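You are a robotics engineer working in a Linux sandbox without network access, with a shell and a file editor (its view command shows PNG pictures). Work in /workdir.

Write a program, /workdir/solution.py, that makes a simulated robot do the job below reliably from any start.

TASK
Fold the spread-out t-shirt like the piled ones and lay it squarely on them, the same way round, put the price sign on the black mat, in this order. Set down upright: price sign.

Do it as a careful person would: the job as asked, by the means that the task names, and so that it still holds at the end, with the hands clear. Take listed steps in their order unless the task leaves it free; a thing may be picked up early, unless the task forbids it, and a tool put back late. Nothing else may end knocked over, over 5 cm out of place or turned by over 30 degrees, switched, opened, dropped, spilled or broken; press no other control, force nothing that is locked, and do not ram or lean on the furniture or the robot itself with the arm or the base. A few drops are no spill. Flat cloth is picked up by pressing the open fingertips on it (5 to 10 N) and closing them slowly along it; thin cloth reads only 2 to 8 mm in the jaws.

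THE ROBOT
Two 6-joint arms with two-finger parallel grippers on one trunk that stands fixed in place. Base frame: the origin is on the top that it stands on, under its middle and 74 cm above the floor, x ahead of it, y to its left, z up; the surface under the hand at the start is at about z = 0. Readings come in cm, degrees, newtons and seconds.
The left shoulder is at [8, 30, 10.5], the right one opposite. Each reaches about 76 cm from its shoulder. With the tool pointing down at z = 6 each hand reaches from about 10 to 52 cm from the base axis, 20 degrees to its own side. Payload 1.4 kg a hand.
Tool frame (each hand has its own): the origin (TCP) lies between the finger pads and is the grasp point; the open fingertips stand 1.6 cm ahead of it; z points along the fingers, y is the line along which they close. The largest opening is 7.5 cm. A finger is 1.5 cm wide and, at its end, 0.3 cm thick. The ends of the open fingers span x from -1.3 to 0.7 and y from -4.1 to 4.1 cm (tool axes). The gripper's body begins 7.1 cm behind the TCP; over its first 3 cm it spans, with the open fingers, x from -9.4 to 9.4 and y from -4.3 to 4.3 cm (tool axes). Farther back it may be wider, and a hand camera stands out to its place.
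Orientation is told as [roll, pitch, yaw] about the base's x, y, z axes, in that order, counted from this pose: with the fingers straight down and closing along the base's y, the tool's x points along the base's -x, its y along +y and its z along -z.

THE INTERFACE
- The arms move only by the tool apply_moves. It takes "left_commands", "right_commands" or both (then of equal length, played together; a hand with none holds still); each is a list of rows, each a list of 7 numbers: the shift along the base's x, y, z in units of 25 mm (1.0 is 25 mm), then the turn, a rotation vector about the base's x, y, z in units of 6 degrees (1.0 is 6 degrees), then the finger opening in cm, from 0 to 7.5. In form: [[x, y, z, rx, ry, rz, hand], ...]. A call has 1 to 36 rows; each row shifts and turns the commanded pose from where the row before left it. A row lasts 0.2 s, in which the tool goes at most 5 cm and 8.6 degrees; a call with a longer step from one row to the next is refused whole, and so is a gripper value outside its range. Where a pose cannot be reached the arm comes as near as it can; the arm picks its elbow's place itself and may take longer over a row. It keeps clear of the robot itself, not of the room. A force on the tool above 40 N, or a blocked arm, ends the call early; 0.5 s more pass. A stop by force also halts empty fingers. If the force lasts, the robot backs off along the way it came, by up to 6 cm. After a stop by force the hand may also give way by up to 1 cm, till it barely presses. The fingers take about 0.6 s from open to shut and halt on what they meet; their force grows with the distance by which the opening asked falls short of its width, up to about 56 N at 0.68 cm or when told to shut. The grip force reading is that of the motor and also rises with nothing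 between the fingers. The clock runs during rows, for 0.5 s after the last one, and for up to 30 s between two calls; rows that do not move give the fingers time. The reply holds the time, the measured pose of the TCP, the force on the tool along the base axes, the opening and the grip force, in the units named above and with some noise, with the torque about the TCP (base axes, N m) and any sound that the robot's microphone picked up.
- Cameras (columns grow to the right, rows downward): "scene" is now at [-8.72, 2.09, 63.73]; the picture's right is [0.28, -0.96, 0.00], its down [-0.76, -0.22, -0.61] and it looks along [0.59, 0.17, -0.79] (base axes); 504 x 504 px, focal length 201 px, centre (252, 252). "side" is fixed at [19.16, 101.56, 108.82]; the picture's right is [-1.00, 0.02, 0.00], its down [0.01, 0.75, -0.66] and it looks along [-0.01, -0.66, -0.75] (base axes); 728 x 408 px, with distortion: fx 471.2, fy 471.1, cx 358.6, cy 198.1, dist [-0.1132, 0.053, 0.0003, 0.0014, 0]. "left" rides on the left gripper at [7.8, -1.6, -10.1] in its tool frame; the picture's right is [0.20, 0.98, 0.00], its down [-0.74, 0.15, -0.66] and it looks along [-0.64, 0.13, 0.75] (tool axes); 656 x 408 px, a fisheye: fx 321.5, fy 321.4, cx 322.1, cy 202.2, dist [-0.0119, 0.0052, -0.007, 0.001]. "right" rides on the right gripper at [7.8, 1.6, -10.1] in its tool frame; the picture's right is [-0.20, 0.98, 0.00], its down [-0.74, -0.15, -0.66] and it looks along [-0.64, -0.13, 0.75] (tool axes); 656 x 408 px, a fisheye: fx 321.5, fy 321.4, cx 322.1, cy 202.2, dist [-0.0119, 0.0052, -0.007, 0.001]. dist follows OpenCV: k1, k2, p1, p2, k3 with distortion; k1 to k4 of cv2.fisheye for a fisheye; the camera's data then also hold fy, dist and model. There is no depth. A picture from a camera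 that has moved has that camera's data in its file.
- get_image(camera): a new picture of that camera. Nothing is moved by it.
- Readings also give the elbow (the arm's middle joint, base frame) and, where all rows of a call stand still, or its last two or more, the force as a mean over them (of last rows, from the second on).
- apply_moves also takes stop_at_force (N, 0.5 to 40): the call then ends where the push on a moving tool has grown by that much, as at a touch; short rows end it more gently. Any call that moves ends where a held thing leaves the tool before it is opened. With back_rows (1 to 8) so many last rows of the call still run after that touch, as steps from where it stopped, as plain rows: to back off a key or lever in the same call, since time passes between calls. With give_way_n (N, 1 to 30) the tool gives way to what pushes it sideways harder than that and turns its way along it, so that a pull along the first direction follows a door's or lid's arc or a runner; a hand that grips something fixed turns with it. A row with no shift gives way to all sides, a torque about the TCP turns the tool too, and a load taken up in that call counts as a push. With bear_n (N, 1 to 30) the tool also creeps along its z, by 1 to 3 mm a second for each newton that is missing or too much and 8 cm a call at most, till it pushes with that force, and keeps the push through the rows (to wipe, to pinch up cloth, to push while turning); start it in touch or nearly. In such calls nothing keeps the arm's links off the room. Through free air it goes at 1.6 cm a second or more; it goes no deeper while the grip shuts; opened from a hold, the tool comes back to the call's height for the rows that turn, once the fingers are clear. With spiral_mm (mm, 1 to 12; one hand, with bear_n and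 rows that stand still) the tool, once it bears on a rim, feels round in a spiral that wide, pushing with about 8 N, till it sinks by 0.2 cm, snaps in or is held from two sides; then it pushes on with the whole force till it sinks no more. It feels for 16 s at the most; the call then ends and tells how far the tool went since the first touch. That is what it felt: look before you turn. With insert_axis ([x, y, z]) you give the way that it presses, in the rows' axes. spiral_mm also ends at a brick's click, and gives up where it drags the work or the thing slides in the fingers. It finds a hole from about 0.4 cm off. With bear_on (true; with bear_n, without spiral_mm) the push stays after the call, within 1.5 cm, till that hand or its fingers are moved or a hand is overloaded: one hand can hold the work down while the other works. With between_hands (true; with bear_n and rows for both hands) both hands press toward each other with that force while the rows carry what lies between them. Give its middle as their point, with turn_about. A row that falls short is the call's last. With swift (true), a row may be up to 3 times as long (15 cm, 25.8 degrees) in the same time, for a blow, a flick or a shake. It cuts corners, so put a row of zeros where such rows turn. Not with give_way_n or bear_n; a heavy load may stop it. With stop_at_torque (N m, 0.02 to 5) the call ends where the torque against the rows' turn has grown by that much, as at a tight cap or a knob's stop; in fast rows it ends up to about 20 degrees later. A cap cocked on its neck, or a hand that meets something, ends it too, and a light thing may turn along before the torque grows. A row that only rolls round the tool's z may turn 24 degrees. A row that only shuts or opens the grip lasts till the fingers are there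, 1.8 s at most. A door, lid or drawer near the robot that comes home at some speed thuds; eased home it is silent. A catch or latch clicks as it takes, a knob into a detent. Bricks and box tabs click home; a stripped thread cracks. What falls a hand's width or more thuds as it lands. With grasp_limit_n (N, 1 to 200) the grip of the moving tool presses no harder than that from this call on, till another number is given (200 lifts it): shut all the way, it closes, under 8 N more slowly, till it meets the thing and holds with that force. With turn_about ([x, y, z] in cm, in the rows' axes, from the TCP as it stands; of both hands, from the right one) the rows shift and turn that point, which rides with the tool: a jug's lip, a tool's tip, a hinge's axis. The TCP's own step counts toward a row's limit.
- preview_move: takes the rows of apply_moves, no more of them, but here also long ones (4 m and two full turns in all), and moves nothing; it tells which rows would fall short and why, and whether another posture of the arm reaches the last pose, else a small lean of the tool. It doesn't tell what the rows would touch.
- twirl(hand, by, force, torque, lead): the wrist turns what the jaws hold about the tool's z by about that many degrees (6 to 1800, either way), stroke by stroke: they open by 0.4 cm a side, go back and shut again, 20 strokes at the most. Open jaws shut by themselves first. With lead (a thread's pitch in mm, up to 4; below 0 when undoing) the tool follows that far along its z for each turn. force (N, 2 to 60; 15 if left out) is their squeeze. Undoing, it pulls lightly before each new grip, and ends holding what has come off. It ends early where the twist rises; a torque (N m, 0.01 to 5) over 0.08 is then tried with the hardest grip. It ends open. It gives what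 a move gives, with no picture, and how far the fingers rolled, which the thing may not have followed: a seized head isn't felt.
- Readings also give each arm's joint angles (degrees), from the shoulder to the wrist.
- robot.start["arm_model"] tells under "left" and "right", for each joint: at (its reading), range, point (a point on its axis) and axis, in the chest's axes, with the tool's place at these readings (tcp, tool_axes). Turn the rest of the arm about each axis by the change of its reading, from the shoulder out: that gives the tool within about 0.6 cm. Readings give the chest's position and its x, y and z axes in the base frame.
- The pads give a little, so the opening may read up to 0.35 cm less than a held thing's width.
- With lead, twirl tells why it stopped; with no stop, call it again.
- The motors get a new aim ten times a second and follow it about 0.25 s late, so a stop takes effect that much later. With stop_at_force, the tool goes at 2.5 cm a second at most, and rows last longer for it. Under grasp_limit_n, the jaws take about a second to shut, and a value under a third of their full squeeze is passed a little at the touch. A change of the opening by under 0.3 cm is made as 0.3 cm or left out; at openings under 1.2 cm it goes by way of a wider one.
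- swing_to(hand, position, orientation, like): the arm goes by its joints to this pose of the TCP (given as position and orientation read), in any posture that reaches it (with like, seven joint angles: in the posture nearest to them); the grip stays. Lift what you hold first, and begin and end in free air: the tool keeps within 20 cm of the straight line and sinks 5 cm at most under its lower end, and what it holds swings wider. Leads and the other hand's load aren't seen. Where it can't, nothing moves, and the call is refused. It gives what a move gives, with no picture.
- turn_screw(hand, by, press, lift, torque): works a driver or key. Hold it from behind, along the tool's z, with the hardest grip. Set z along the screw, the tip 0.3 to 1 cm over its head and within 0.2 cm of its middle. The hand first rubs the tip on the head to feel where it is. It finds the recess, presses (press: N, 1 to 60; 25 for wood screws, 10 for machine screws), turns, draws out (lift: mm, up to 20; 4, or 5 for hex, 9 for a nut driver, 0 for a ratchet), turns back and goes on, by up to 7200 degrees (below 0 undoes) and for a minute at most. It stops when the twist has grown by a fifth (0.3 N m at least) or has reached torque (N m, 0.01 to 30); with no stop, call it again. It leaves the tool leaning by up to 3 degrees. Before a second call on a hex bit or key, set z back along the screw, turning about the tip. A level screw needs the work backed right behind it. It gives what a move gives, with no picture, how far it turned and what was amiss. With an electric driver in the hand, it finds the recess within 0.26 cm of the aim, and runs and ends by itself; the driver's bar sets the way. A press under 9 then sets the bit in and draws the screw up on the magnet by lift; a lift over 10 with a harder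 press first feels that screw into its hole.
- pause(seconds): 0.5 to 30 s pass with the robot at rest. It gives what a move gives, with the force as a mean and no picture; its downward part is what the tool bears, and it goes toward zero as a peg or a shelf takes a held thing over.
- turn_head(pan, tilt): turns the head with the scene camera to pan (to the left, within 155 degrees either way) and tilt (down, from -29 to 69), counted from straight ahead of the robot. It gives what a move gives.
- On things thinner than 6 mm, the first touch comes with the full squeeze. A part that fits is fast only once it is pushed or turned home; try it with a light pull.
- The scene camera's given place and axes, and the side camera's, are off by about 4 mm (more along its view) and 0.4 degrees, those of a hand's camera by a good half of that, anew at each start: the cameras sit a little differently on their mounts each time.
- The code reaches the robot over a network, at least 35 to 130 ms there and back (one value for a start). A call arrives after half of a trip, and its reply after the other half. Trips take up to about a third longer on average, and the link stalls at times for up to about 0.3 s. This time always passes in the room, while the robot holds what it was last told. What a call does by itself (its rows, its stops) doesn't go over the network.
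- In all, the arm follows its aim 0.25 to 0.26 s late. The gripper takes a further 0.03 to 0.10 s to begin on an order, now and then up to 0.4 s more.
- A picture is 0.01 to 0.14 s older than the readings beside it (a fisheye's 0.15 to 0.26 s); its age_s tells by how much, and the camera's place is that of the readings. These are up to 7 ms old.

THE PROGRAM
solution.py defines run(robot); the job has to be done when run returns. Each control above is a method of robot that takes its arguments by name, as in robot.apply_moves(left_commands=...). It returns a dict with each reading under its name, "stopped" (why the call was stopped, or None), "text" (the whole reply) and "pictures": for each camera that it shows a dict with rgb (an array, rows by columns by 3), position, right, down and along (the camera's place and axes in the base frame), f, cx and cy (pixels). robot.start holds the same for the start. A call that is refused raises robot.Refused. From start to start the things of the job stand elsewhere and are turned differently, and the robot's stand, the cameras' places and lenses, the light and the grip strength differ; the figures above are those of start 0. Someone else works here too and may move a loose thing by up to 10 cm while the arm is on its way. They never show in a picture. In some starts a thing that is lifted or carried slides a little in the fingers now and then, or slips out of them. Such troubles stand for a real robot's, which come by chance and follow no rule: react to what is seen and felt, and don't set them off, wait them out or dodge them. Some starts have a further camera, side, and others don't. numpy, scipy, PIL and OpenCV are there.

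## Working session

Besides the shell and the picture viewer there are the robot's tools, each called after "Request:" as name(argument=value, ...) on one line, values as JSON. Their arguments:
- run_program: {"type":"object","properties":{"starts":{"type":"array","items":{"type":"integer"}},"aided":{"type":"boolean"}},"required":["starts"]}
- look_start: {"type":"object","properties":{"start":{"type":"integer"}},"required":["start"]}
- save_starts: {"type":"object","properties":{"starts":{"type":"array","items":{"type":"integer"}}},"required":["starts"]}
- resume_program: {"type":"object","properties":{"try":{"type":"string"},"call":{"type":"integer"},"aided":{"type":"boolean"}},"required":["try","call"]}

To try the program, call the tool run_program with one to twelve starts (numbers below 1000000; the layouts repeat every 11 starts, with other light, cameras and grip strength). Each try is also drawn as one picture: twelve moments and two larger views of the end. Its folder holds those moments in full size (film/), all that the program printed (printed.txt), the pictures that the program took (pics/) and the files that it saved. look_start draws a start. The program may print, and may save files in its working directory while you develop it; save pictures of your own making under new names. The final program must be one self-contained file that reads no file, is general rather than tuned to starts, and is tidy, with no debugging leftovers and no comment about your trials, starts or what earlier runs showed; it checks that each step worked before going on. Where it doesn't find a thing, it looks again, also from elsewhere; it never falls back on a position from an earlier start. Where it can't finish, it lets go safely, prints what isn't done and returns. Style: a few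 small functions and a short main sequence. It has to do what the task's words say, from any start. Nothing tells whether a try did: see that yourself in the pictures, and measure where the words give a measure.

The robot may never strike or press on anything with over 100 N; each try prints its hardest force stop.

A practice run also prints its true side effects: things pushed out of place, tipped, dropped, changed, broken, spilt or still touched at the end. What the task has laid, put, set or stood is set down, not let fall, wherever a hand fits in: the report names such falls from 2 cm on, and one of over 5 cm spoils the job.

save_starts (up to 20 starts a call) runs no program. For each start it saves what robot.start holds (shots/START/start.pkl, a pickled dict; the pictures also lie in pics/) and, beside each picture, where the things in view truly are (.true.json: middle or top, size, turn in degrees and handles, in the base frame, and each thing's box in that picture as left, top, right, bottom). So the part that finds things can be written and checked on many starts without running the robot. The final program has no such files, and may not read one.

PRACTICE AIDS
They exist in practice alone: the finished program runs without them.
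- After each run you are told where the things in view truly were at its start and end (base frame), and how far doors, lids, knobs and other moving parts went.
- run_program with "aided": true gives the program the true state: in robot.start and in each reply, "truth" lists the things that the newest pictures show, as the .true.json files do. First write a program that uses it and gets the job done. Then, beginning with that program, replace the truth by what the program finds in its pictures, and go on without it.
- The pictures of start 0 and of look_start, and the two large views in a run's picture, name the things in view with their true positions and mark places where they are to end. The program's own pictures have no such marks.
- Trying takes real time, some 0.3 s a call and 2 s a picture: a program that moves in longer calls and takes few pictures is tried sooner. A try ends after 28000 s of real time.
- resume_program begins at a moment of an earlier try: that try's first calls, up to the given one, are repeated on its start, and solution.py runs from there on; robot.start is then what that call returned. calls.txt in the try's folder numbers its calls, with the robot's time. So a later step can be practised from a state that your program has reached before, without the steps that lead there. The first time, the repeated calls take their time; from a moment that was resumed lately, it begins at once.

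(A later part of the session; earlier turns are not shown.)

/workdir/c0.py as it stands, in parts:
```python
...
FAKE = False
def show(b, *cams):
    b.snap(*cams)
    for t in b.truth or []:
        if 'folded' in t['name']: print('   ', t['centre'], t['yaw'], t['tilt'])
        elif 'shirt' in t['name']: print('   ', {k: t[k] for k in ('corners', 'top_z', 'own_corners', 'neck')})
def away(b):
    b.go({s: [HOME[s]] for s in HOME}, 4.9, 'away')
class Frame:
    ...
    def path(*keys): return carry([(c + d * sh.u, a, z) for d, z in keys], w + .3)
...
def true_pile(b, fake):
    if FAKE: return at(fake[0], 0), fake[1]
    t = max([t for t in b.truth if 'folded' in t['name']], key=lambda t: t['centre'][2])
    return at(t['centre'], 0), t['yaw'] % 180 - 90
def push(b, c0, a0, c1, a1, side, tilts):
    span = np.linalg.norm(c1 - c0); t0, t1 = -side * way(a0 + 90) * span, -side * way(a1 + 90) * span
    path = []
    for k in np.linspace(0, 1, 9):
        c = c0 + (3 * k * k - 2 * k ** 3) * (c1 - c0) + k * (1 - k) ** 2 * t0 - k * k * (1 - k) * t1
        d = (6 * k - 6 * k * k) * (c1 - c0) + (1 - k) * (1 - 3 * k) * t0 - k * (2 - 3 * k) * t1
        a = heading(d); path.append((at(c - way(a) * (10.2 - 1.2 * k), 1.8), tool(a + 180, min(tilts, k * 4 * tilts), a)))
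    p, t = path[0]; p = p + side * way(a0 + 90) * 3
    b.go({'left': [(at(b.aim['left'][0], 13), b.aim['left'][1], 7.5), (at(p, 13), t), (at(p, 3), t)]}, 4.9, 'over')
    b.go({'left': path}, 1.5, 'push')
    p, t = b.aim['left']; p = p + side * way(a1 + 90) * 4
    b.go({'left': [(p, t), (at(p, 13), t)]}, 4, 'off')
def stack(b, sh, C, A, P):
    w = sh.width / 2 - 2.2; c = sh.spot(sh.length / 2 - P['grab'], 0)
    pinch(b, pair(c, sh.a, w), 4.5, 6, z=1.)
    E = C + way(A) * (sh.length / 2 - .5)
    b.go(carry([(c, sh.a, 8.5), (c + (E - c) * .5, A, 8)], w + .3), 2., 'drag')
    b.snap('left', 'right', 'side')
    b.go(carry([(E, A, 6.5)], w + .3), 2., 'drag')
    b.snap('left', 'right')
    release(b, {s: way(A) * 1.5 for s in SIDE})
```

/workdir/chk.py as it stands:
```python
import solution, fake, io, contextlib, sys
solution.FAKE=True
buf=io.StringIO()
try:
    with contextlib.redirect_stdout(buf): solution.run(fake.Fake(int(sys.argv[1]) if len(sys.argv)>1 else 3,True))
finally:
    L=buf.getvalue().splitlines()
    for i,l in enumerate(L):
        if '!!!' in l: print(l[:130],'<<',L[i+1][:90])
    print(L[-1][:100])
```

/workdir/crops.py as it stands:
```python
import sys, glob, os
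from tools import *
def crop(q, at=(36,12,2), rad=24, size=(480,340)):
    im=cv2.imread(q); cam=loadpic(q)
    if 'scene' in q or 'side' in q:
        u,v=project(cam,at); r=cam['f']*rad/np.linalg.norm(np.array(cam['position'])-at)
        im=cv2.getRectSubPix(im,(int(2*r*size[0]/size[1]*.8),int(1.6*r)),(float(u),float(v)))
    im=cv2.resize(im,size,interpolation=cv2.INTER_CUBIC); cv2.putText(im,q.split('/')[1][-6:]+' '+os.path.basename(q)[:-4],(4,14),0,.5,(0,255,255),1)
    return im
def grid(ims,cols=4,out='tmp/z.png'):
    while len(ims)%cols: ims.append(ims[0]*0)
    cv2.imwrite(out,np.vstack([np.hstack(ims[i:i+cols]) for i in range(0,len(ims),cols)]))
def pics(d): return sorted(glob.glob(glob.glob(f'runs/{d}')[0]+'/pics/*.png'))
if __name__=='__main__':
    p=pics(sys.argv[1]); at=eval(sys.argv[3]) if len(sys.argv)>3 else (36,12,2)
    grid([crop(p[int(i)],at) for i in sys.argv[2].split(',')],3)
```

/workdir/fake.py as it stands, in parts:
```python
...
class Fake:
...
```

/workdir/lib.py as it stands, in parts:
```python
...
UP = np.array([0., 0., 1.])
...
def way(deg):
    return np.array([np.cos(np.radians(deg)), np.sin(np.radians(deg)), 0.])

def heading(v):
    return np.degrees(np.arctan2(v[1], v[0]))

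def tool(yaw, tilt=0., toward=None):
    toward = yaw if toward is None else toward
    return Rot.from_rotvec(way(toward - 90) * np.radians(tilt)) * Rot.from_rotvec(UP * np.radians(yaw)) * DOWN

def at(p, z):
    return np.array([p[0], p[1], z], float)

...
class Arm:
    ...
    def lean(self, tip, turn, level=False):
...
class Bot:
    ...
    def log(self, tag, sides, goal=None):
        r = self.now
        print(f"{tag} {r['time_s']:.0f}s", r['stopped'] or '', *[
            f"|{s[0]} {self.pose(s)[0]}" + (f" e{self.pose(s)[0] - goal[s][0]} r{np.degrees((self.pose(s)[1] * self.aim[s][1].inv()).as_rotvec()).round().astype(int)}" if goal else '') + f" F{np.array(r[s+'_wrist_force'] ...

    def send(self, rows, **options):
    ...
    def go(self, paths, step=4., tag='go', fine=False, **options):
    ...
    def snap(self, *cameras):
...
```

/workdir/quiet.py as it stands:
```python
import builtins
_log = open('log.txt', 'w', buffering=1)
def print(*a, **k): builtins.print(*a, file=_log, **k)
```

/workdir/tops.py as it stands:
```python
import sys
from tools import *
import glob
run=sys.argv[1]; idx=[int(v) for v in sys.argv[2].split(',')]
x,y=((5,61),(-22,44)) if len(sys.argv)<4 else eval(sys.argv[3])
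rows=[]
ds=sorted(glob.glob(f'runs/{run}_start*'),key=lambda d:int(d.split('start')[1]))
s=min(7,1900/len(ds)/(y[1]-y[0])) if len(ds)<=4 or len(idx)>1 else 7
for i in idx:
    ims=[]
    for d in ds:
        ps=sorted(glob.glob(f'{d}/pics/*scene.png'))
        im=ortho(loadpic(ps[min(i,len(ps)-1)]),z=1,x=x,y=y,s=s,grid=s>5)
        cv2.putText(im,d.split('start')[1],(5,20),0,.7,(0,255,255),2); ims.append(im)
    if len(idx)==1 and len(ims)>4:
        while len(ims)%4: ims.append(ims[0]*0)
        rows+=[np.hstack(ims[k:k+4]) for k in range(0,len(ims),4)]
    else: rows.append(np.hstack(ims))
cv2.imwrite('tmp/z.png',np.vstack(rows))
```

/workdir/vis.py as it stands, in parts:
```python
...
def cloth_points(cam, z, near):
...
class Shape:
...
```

View /workdir/tmp/z1.png

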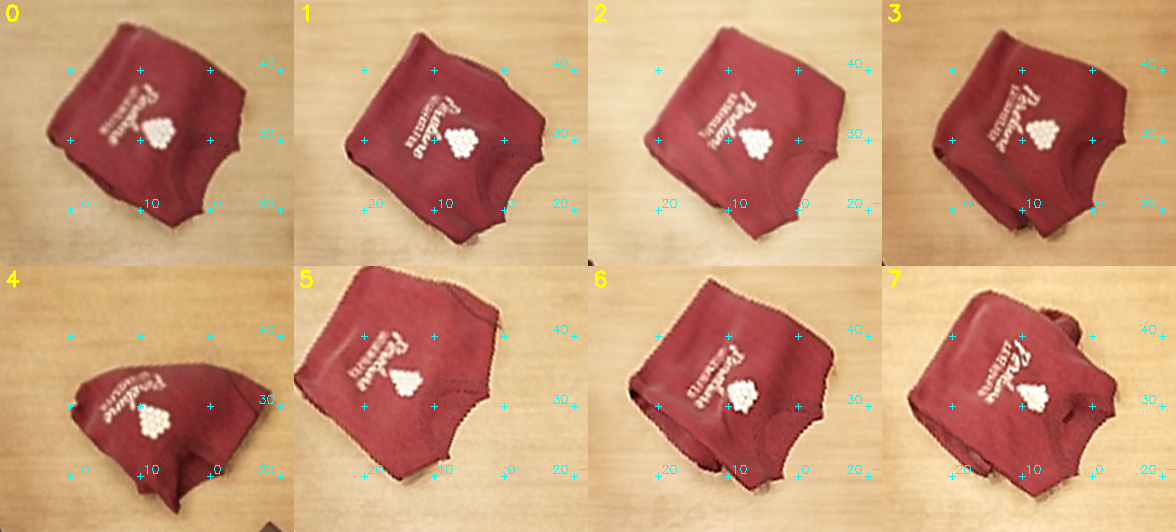

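View /workdir/tmp/z.png

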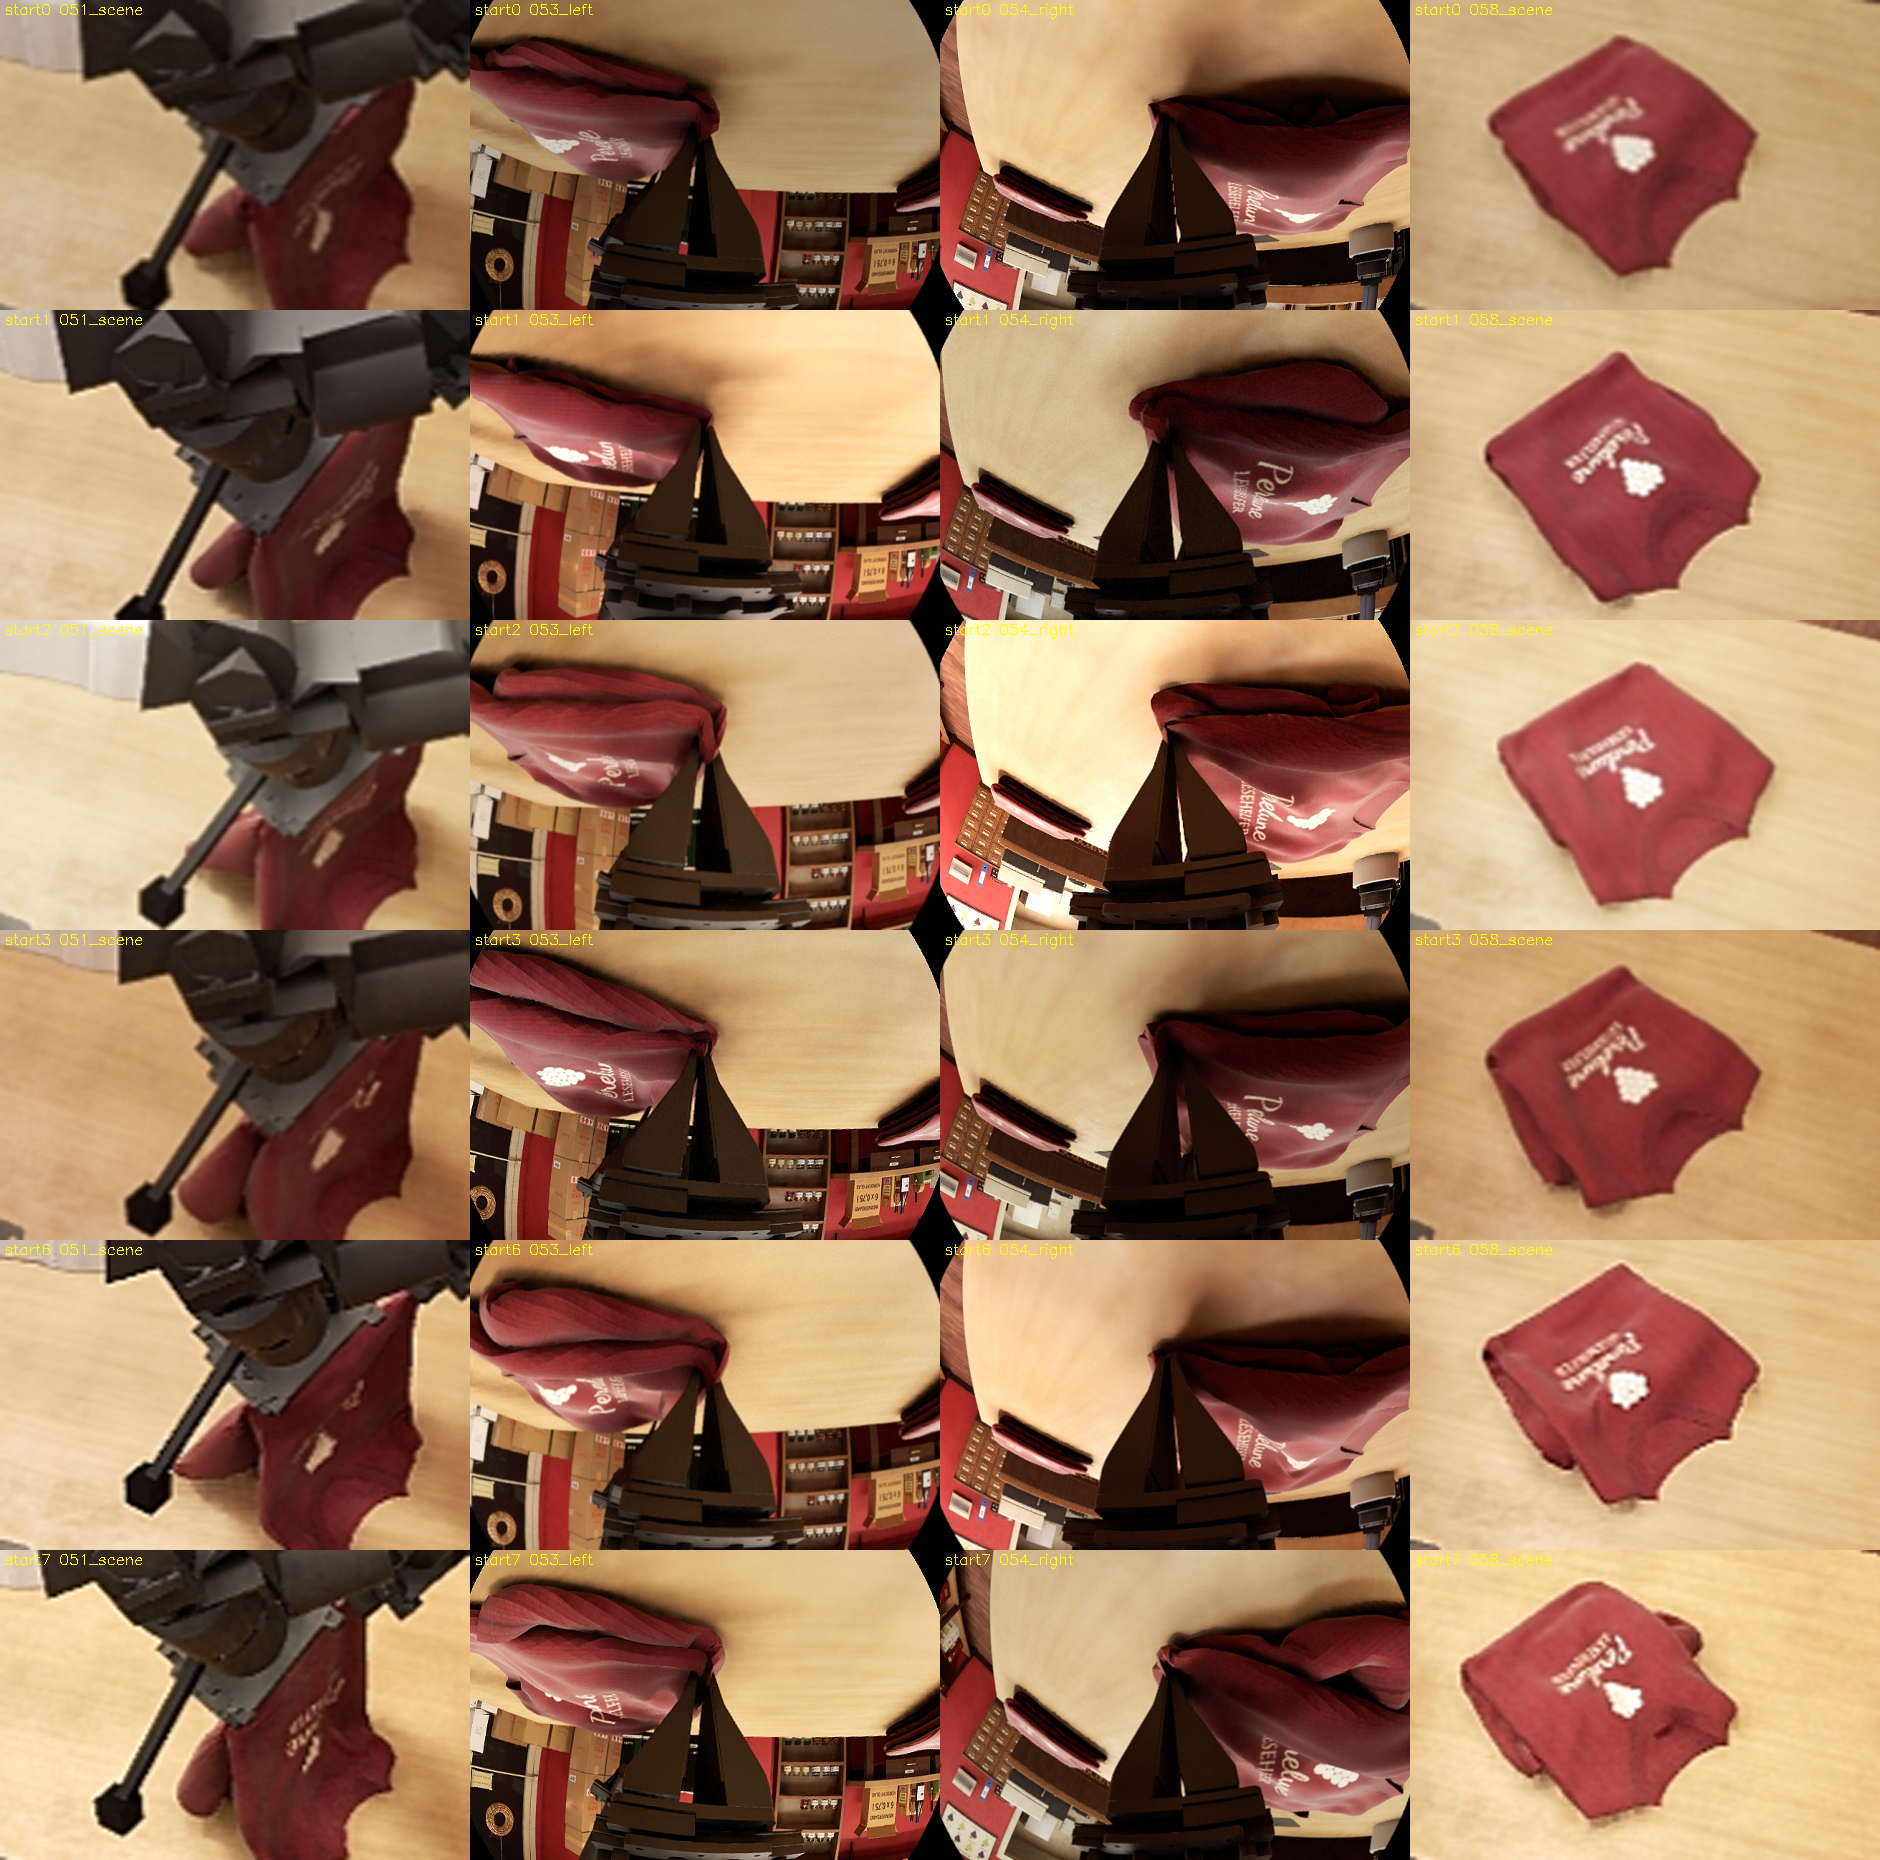

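```bash
cd /workdir && python tops.py 016 8 "((2,40),(-10,30))"; cat tools.py; cat steps.py | head -60
```

```text
import numpy as np, cv2, pickle, json
def project(cam, P):
    P=np.asarray(P,float)
    d=P-np.asarray(cam['position'],float)
    x=d@np.asarray(cam['right']); y=d@np.asarray(cam['down']); z=d@np.asarray(cam['along'])
    fy=cam.get('fy',cam['f'])
    if cam.get('model')=='fisheye':
        r=np.hypot(x,y); t=np.arctan2(r,z); k=cam['dist']
        td=t*(1+k[0]*t**2+k[1]*t**4+k[2]*t**6+k[3]*t**8); s=td/np.maximum(r,1e-9)
        u,v=x*s,y*s; ok=t<1.25
    else:
        ok=z>1; z=np.maximum(z,1); u,v=x/z,y/z
        if 'dist' in cam:
            k1,k2,p1,p2,k3=cam['dist']; r2=u*u+v*v; g=1+k1*r2+k2*r2**2+k3*r2**3
            u,v=u*g+2*p1*u*v+p2*(r2+2*u*u), v*g+p1*(r2+2*v*v)+2*p2*u*v
    return np.stack([np.where(ok,cam['cx']+cam['f']*u,-1e4),np.where(ok,cam['cy']+fy*v,-1e4)],-1)
def ortho(cam,z=0.3,x=(-10,70),y=(-45,75),s=8,grid=True):
    xs=x[1]-(np.arange(int((x[1]-x[0])*s))+.5)/s; ys=y[1]-(np.arange(int((y[1]-y[0])*s))+.5)/s
    X,Y=np.meshgrid(xs,ys,indexing='ij')
    uv=project(cam,np.stack([X,Y,np.full_like(X,z)],-1)).astype(np.float32)-0.5
    im=cv2.remap(cam['rgb'],uv[...,0],uv[...,1],cv2.INTER_CUBIC)[:,:,::-1].copy()
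    if grid:
        for gx in range(int(np.ceil(x[0]/10))*10,int(x[1]),10):
            for gy in range(int(np.ceil(y[0]/10))*10,int(y[1]),10):
                p=(int((y[1]-gy)*s),int((x[1]-gx)*s)); cv2.drawMarker(im,p,(255,255,0),cv2.MARKER_CROSS,7)
                if gx==int(np.ceil(x[0]/10))*10: cv2.putText(im,str(gy),(p[0]+3,p[1]-3),0,.4,(255,255,0))
                if gy==int(np.ceil(y[0]/10))*10: cv2.putText(im,str(gx),(p[0]-22,p[1]-3),0,.4,(255,255,0))
    return im
def loadpic(path):
    cam=json.load(open(path[:-4]+'.json')); cam['rgb']=cv2.imread(path)[:,:,::-1].copy(); return cam
def start(i): return pickle.load(open(f'/workdir/shots/{i}/start.pkl','rb'))
HOME = {'left': (np.array([28., 42, 12]), tool(30)), 'right': (np.array([34., -33, 12]), tool(20))}
FAKE = False
def look(b, a, fake, z=.3):
    b.go({s: [HOME[s]] for s in HOME}, 4.9, 'away')
    cam = b.snap('scene')['scene']
    sh = Shape(cloth_points(cam, z, np.array([35, 8, 0])), a)
    if FAKE:
        sh.centre, sh.a, sh.length, sh.width = at(fake[0], 0), *fake[1:]; sh.u, sh.v = way(sh.a), way(sh.a + 90)
    print(sh, [(t['neck'], t['top_z'], t['own_corners'][:2]) for t in b.truth or [] if t['name'] == 'red t-shirt'])
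    return sh
def pinch(b, spots, width, force, z=0., fast=True):
    b.go({s: [(at(p, z + 7), t, width), (at(p, z + 3.5), t)] for s, (p, t) in spots.items()}, 4.9, 'hover')
    b.snap(*spots)
    b.go({s: [(at(p, z + .8), t)] for s, (p, t) in spots.items()}, 1.5, 'touch', fine=True)
    grips = [width] * 5 + list(np.arange(width - .5, 1.3, -.5)) + [0, 0, 0]
    b.send({s: [[0, 0, -.001 * fast, 0, 0, 0, g] for g in grips] for s in spots}, bear_n=force)
    b.log('pinch', spots)
    b.snap(*spots)
def release(b, sides, out):
    b.go({s: [(p + UP * .1, t, 2.5), (p + UP * .2, t), (p + out + UP * 2, t), (p + out + UP * 7, t)] for s in sides for p, t in [b.aim[s]]}, 3., 'off')
def drape(b, sh, side, flap, drag, P):
    inward = -side * sh.v; w = side * (sh.width / 2 - flap)
    spots = {'right': (sh.spot(4.3 - sh.length / 2, w), tool(sh.a)), 'left': (sh.spot(sh.length / 2 - 2.5, w), tool(sh.a))}
    pinch(b, spots, P['width'], 6, fast=P['fast'])
    def keys(s, path):
        p = spots[s][0] + sh.u * P['taut'] * (1 if s == 'left' else -1)
        return [(at(p + inward * d, h), tool(sh.a, roll, heading(inward))) for d, h, roll in path]
    H = P['H']; far = side < 0
    b.go({s: keys(s, [(2, 4, 0), (H - 4, H, -8 if far else 22)]) for s in spots}, 3., 'lift')
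    roll = 0 if far else 15
    b.go({s: keys(s, [(H - 7, H - 6.5, 0 if far else 20), (6 - drag, 4.5, roll), (P['width'] / 2 - 1 - drag, 1.5, roll)]) for s in spots}, 2., 'lay')
    release(b, spots, -inward)
def half(b, sh, P):
    w = sh.width / 2 - P['inset']; a = sh.a
    def spots(c, z, w, k=0):
        return {'left': (at(c + w * way(a + 90), z), tool(a - 90, 28, a - 90)), 'right': (at(c - w * way(a + 90), z), tool(a + 90, 18, a + 90))}
    c = sh.spot(P['bias'], 0)
    pinch(b, spots(c, 0, w), P['hw'], P['hf'], fast=P['fast'])
    w += P['htaut']; h = P['h']
    def path(*keys):
        return {s: [spots(c + d * sh.u, z, w, 1)[s] for d, z in keys] for s in HOME}
    b.go(path((0, 5), (-P['back'], h)), 3., 'lift')
    b.snap('scene')
    e = P['end']
    b.go(path((e - 17, h - 1.5), (e - 7, h / 2), (e, 2.)), 2.5, 'lay')
    b.snap('left', 'right')
    release(b, HOME, sh.u * 1.5)
def slide(b, sh, C, A, grips, z0=.5):
    c, a = sh.centre, sh.a
    def spots(c, a, z):
        return {s: (at(c + du * way(a) + dv * way(a + 90), z), tool(a)) for s, (du, dv) in grips.items()}
    b.go({s: [(at(p, 9), t, 6.), (at(p, z0), t)] for s, (p, t) in spots(c, a, 0).items()}, 4.5, 'down')
    b.send({s: [[0] * 6 + [6.]] * 4 for s in grips}, bear_n=3)
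    z = {s: b.aim[s][0][2] for s in grips}
    b.go({s: [spots(c + (C - c) * k, a + (A - a) * k, z[s])[s] for k in np.linspace(0, 1, 9)[1:]] for s in grips}, 4., 'spin', bear_n=3)
    b.go({s: [(at(p, 8), t)] for s in grips for p, t in [b.aim[s]]}, 4., 'up')
```

View /workdir/tmp/z.png

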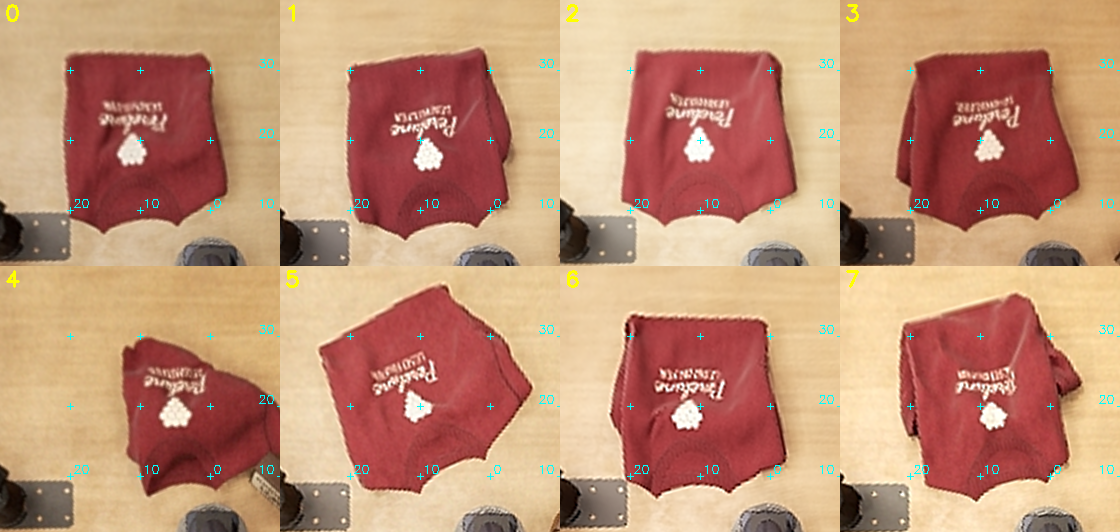

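```bash
cd /workdir && ls runs/ | tr '\n' ' '; sed -n '/^def run/,$p' c1.py; python - <<'E'
from crops import *
import glob
ims=[]
for d in sorted(glob.glob('runs/015_start*')):
    p=[q for q in pics(d[5:]) if 'scene' in q]
    print(d,[os.path.basename(q) for q in p])
    ims+=[crop(q,(34,6,5),36,(380,300)) for q in p[-5:]]
grid(ims,5)
E
```

```text
002_start2 003_start2 003_start4 004_start1 004_start2 004_start4 005_start0 005_start1 005_start2 005_start3 005_start4 005_start5 005_start6 005_start7 006_start3 007_start0 007_start1 007_start2 007_start3 007_start4 007_start5 007_start6 007_start7 008_start3 009_start3 010_start3 011_start3 012_start3 013_start3 014_start3 015_start0 015_start1 015_start2 015_start3 016_start0 016_start1 016_start2 016_start3 016_start4 016_start5 016_start6 016_start7 def run(robot):
    b = Bot(robot)
    key = round(robot.start['pictures']['scene']['f'])
    P = {201: dict(v=12), 230: dict(v=15), 250: dict(v=18), 244: dict(v=15, step=4.5)}.get(key, dict(v=15))
    P = {**dict(inset=2., step=2.5), **P}; print(P)
    away(b); show(b, 'scene')
    f = true_frame(b, ((58, 13), 184)); g = Frame((60.5, 4), 180)
    slide(b, {s: (f.spot(20, -12 * k), tool(f.a - 180)) for s, k in SIDE.items()}, {s: (g.spot(20, -12 * k), tool(0)) for s, k in SIDE.items()})
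    away(b); show(b, 'scene')
    flip(b, true_frame(b, ((60.5, 4), 180)), P)
    away(b); show(b, 'scene', 'side')
runs/015_start0 ['000_scene.png', '002_scene.png', '009_scene.png', '020_scene.png', '032_scene.png']
runs/015_start1 ['000_scene.png', '002_scene.png', '009_scene.png', '020_scene.png', '032_scene.png']
runs/015_start2 ['000_scene.png', '002_scene.png', '009_scene.png', '020_scene.png', '032_scene.png']
runs/015_start3 ['000_scene.png', '002_scene.png', '009_scene.png', '020_scene.png', '031_scene.png']
```

View /workdir/tmp/z.png

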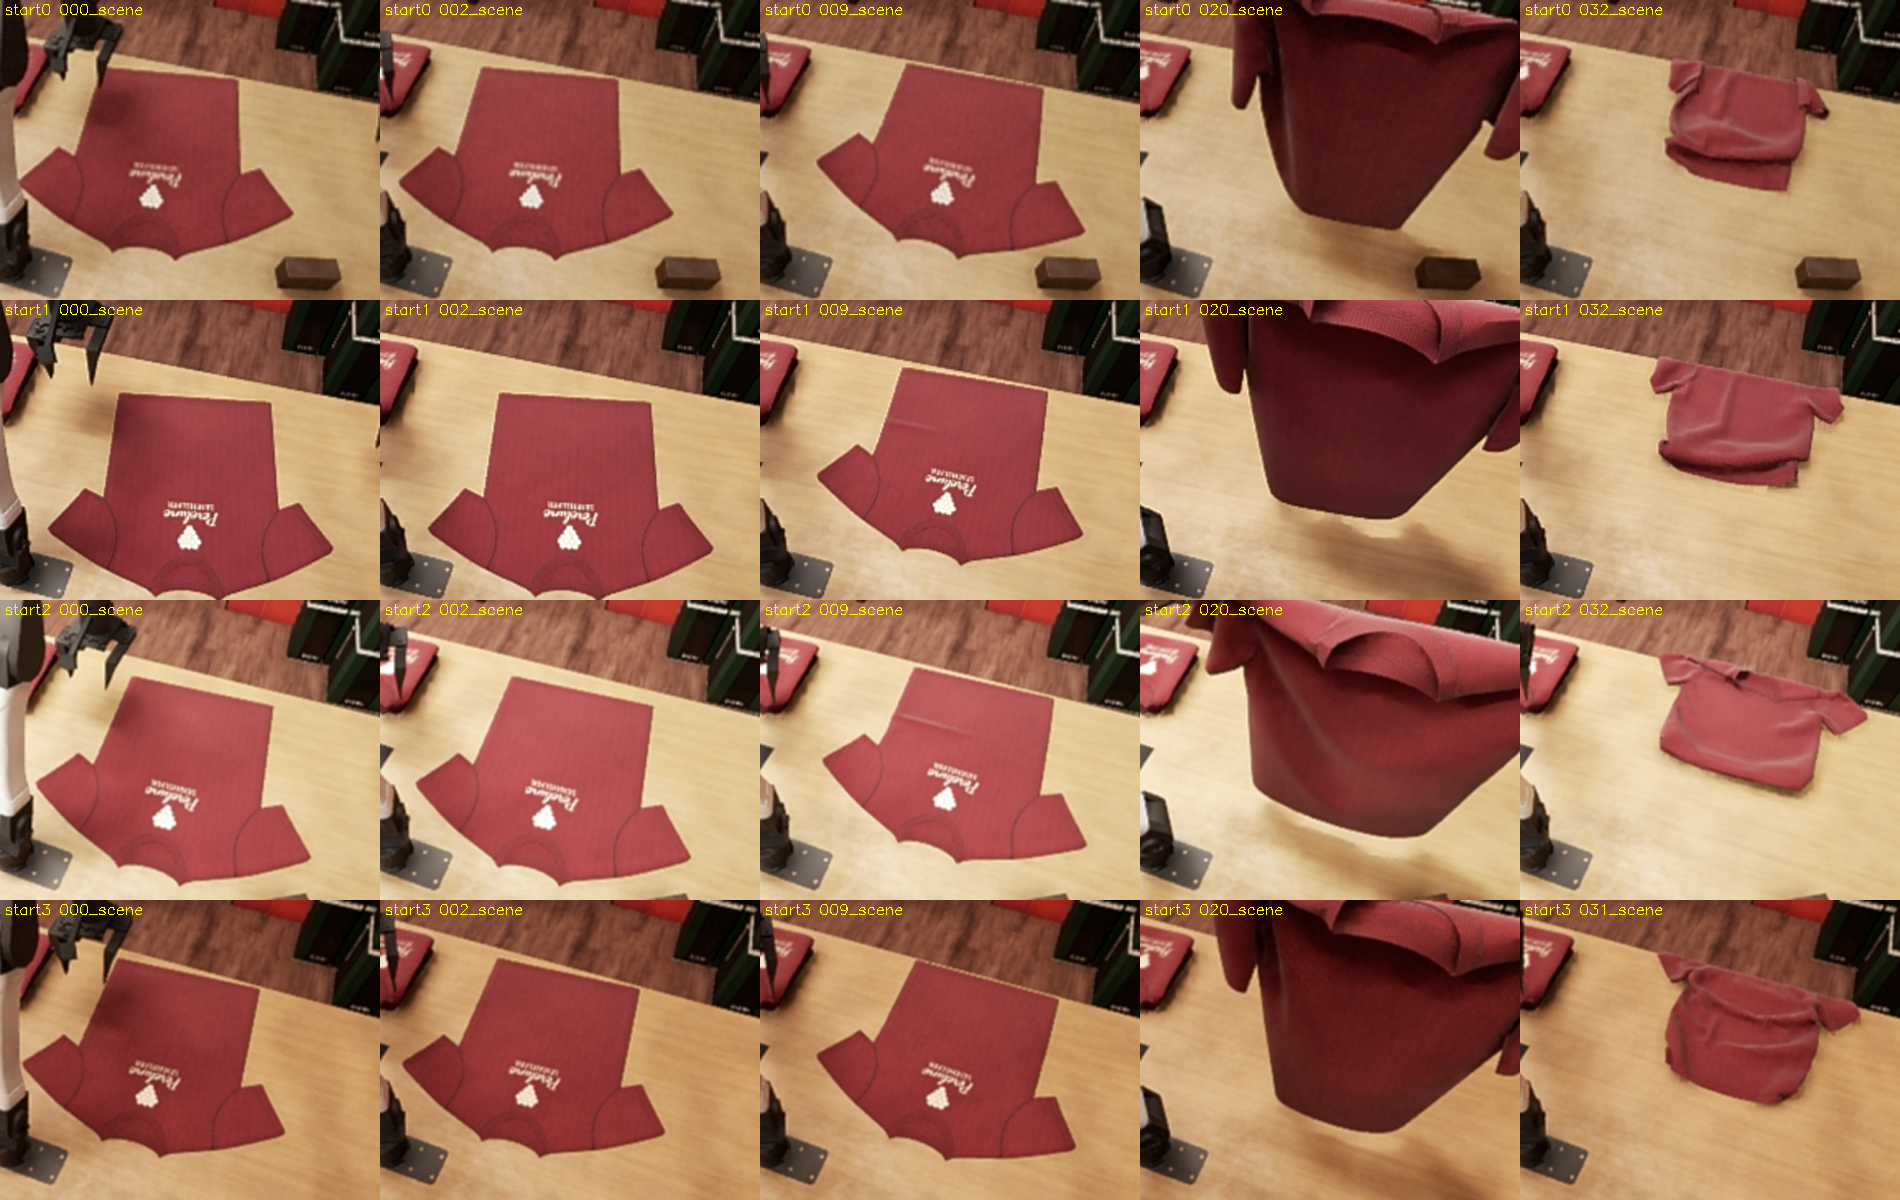

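```bash
cd /workdir && sed -n '38,75p' runs/016_start2/calls.txt | cut -c1-150; which gcc g++ cc clang tcc; python -c "import numba" ; grep -n "" runs/013_start3/log.txt | cut -c1-200 | head -30
```

```text
38 53.5 s get_image
39 62.4 s apply_moves
40 62.5 s get_image
41 62.6 s get_image
42 65.1 s apply_moves
43 65.9 s apply_moves
44 66.0 s get_image
45 68.9 s apply_moves
46 69.0 s get_image
47 69.2 s get_image
48 71.0 s apply_moves
49 74.6 s apply_moves
50 74.7 s get_image
51 77.4 s apply_moves
52 78.8 s apply_moves
53 81.0 s apply_moves
54 82.3 s apply_moves
55 84.9 s apply_moves
56 85.0 s get_image
57 85.1 s get_image
58 88.0 s apply_moves
59 95.6 s apply_moves
60 97.0 s apply_moves
61 99.3 s apply_moves
62 99.5 s get_image
63 103.3 s apply_moves
64 104.5 s apply_moves
65 104.8 s get_image
66 104.9 s get_image
67 110.1 s apply_moves
68 110.2 s get_image
69 110.4 s get_image
70 114.6 s apply_moves
71 114.7 s get_image
72 114.9 s get_image
73 115.0 s get_imagewhich: no gcc in (/usr/local/sbin:/usr/local/bin:/usr/sbin:/usr/bin:/sbin:/bin)
which: no g++ in (/usr/local/sbin:/usr/local/bin:/usr/sbin:/usr/bin:/sbin:/bin)
which: no cc in (/usr/local/sbin:/usr/local/bin:/usr/sbin:/usr/bin:/sbin:/bin)
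which: no clang in (/usr/local/sbin:/usr/local/bin:/usr/sbin:/usr/bin:/sbin:/bin)
which: no tcc in (/usr/local/sbin:/usr/local/bin:/usr/sbin:/usr/bin:/sbin:/bin)
Traceback (most recent call last):
  File "<string>", line 1, in <module>
    import numba
ModuleNotFoundError: No module named 'numba'
grep: runs/013_start3/log.txt: No such file or directory
```

```bash
cd /workdir && python - <<'E'
s=open('c0.py').read()
i=s.index('def push('); j=s.index('def stack(')
s=s[:i]+'''def push(b, c0, a0, c1, a1, side, tilts, s='left'):
    span = np.linalg.norm(c1 - c0); t0, t1 = -side * way(a0 + 90) * span, -side * way(a1 + 90) * span
    path = []
    for k in np.linspace(0, 1, 9):
        c = c0 + (3 * k * k - 2 * k ** 3) * (c1 - c0) + k * (1 - k) ** 2 * t0 - k * k * (1 - k) * t1
        d = (6 * k - 6 * k * k) * (c1 - c0) + (1 - k) * (1 - 3 * k) * t0 - k * (2 - 3 * k) * t1
        a = heading(d); p = at(c - way(a) * (10.2 - 1.2 * k), 0)
        if k == 0: path.append((p - way(a) * 2.5, a))
        path.append((p, a))
    path = [(p, b.arms[s].lean(at(p, 2), tool(a + (180 if s == 'left' and side > 0 else 0), tilts, a), True)) for p, a in path]
    print([round(np.degrees(np.arccos(-t.apply(UP)[2]))) for p, t in path])
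    p, t = path[0]
    b.go({s: [(at(b.aim[s][0], 13), b.aim[s][1], 7.5), (at(p, 13), t), (at(p, 3), t), (at(p, 1), t)]}, 4.9, 'over')
    b.send({s: [[0, 0, -.001, 0, 0, 0, 7.5]] * 5}, bear_n=2)
    z = b.aim[s][0][2] + .7
    b.log('down', [s])
    b.go({s: [(at(p, z), t) for p, t in path[1:]]}, 1.8, 'push', bear_n=2)
    b.snap(s)
    p, t = b.aim[s]; p = p + side * way(a1 + 90) * 4
    b.go({s: [(at(p, 2), t), (at(p, 13), t)]}, 4, 'off')
'''+s[j:]
open('c0.py','w').write(s)
E
cat > c3.py <<'E'
def run(robot):
    b = Bot(robot)
    P = dict(grab=2.5)
    C = np.array([18., 10.5, 0])
    if FAKE: b.go({'left': [(at([22, 55], 14), tool(60))]}, 4.9, 'aside')
    show(b, 'scene')
    c0, a0 = true_pile(b, ((44, 52.3), 0))
    sh = Shape(cloth_points(b.snap('scene')['scene'], 1.5, C), 0)
    if FAKE: sh.centre, sh.a, sh.u, sh.v, sh.length, sh.width = C, 0, way(0), way(90), 24, 20
    sh.width = 19; print(sh)
    push(b, c0 - [.6, 0, 0], a0, np.array([45, 11., 0]), 0, 1, 0)
    away(b); show(b, 'scene')
    c1, a1 = true_pile(b, ((44, 13), 0))
    stack(b, sh, c1, a1, P)
    away(b); show(b, 'scene')
    c1, a1 = true_pile(b, ((44, 13), 0))
    push(b, c1, a1, c1 + (c0 - c1) * .45, a0, -1, 25, 'right')
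    away(b); show(b, 'scene')
    c1, a1 = true_pile(b, ((44, 30), 0))
    push(b, c1, a1, c0, a0, -1, 25)
    b.go({'left': [(at([36, 52], 22), tool(0), 7.5)]}, 4.9, 'view'); b.snap('left')
    b.go({'left': [(at([14, 58], 14), tool(70))]}, 4.9, 'aside')
    show(b, 'scene', 'side')
E
cat lib.py vis.py c0.py c3.py > solution.py; python chk.py 2; python - <<'E'
import sys; sys.path.insert(0,'/workdir')
import solution, fake
solution.FAKE=True
import io,contextlib
buf=io.StringIO()
with contextlib.redirect_stdout(buf): solution.run(fake.Fake(2,True))
print('\n'.join(l[:150] for l in buf.getvalue().splitlines() if l.startswith('[')))
E
```

```text
<[18.  10.5] a=0.0 24.0x19.0>/workdir/solution.py:270: RuntimeWarning: invalid value encountered in arccos
  print([round(np.degrees(np.arccos(-t.apply(UP)[2]))) for p, t in path])
Traceback (most recent call last):
  File "/workdir/chk.py", line 5, in <module>
    with contextlib.redirect_stdout(buf): solution.run(fake.Fake(int(sys.argv[1]) if len(sys.argv)>1 else 3,True))
                                          ~~~~~~~~~~~~^^^^^^^^^^^^^^^^^^^^^^^^^^^^^^^^^^^^^^^^^^^^^^^^^^^^^^^^^^^^
  File "/workdir/solution.py", line 299, in run
    push(b, c0 - [.6, 0, 0], a0, np.array([45, 11., 0]), 0, 1, 0)
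    ~~~~^^^^^^^^^^^^^^^^^^^^^^^^^^^^^^^^^^^^^^^^^^^^^^^^^^^^^^^^^
  File "/workdir/solution.py", line 270, in push
    print([round(np.degrees(np.arccos(-t.apply(UP)[2]))) for p, t in path])
           ~~~~~^^^^^^^^^^^^^^^^^^^^^^^^^^^^^^^^^^^^^^^^
ValueError: cannot convert float NaN to integer
/workdir/solution.py:270: RuntimeWarning: invalid value encountered in arccos
  print([round(np.degrees(np.arccos(-t.apply(UP)[2]))) for p, t in path])
Traceback (most recent call last):
  File "<stdin>", line 6, in <module>
  File "/workdir/solution.py", line 299, in run
    push(b, c0 - [.6, 0, 0], a0, np.array([45, 11., 0]), 0, 1, 0)
    ~~~~^^^^^^^^^^^^^^^^^^^^^^^^^^^^^^^^^^^^^^^^^^^^^^^^^^^^^^^^^
  File "/workdir/solution.py", line 270, in push
    print([round(np.degrees(np.arccos(-t.apply(UP)[2]))) for p, t in path])
           ~~~~~^^^^^^^^^^^^^^^^^^^^^^^^^^^^^^^^^^^^^^^^
ValueError: cannot convert float NaN to integer
```

```bash
cd /workdir && sed -i 's/print(\[round(np.degrees(np.arccos(-t.apply(UP)\[2\]))) for p, t in path\])/print([(t.apply(UP)[:2] * 57).round() for p, t in path])/' c0.py && cat lib.py vis.py c0.py c3.py > solution.py; python chk.py 2; python - <<'E'
import sys; sys.path.insert(0,'/workdir')
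import solution, fake
solution.FAKE=True
import io,contextlib
buf=io.StringIO()
with contextlib.redirect_stdout(buf): solution.run(fake.Fake(2,True))
print('\n'.join(l.replace('array','')[:250] for l in buf.getvalue().splitlines() if l.startswith('[')))
E
```

```text
    !!! 18 rows err 0.0 right 17 | arms 23.3 body body 17 | self 20.0 motor upper right 7 | low 1.3 << push 44s  |r [44.  21.7  2.7] e[0. 0. 1.] r[0 0 0] F[1 0 0] g7.50
    !!! 5 rows err 0.0 right 4 | arms 24.9 body body 0 | self 21.4 motor upper right 4 | low 1.5 << off 46s  |r [44.  17.7 14. ] e[0. 0. 1.] r[0 0 0] F[1 0 0] g7.50
    [43.1, 52.9, 1.0] 89.0 0
[([ 0., 16.]), ([ 0., 10.]), ([0., 0.]), ([0., 0.]), ([0., 0.]), ([0., 0.]), ([0., 0.]), ([0., 0.]), ([0., 0.]), ([0., 0.])]
[([ 0., 24.]), ([ 0., 24.]), ([ 0., 24.]), ([ 0., 24.]), ([ 0., 26.]), ([ 0., 29.]), ([ 0., 34.]), ([ 0., 37.]), ([ 0., 40.]), ([ 0., 43.])]
[([ 0., 24.]), ([ 0., 24.]), ([ 0., 24.]), ([ 0., 24.]), ([ 0., 24.]), ([ 0., 24.]), ([ 0., 24.]), ([ 0., 24.]), ([ 0., 24.]), ([ 0., 24.])]
```

```bash
cd /workdir && sed -i 's/c1 + (c0 - c1) \* .45/c1 + (c0 - c1) * .33/' c3.py && sed -i 's/((44, 30), 0)/((44, 25), 0)/' c3.py && cat lib.py vis.py c0.py c3.py > solution.py; python chk.py 2; cat quiet.py lib.py vis.py c0.py c3.py > solution.py
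```

```text
    !!! 13 rows err 1.0 left 12 | arms 26.9 cam body 8 | self 8.0 cam upper left 0 | low 6.2 << over 50s  |l [44.  12.3  2. ] e[-0. -0.  1.] r[0 0 0] F[1 0 0] g7.50
    !!! 5 rows err 1.0 left 4 | arms 29.5 cam body 0 | self 18.2 motor upper left 0 | low 6.2 << down 52s  |l [44.  12.3  2. ] F[1 0 0] g7.50
    !!! 18 rows err 0.6 left 0 | arms 30.4 cam body 0 | self 18.0 motor upper left 1 | low 6.4 << push 56s  |l [44.  43.3  2.7] e[-0. -0.  1.] r[0 0 0] F[1 0 0] g7.50
    [43.1, 52.9, 1.0] 89.0 0
```

Request:
resume_program(try="016_start2", call=55, aided=true)

```text
start 2: the program ran to its end; ended at 163 s after 43 calls; force stops 0; side effects: none; picture: runs/017_start2/film.png
truly, at the start (base frame, cm): red t-shirt middle [31.8, 7.8, 0.2], its own corners (two of the hem, then the upper outer ends) [[55.8, -7.6, 0.2], [54.0, 25.6, 0.2], [19.0, 32.4, 0.3], [21.6, -18.0, 0.3]], the middle of its top edge [11.5, 6.7, 0.2], 100% lying open; price sign middle [10.7, -14.0, 3.0], turned -60.0 degrees; black mat top [21.0, 47.0, 0.2], turned 90.0 degrees; folded red t-shirt middle [44.2, 52.2, 3.1], turned 91.0 degrees; folded red t-shirt middle [43.1, 52.9, 1.0], turned 89.0 degrees
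truly, at the end (base frame, cm): red t-shirt middle [48.3, 54.6, 4.9], its own corners (two of the hem, then the upper outer ends) [[39.4, 46.2, 5.2], [40.4, 63.9, 4.9], [41.1, 54.2, 4.7], [41.3, 51.4, 4.7]], the middle of its top edge [36.5, 55.7, 4.3], 34% lying open; price sign middle [10.7, -14.0, 3.0], turned -60.0 degrees; black mat top [21.0, 47.0, 0.2], turned 90.0 degrees; folded red t-shirt middle [45.5, 54.1, 3.1], turned 84.0 degrees; folded red t-shirt middle [43.8, 51.7, 1.0], turned 85.0 degrees
```

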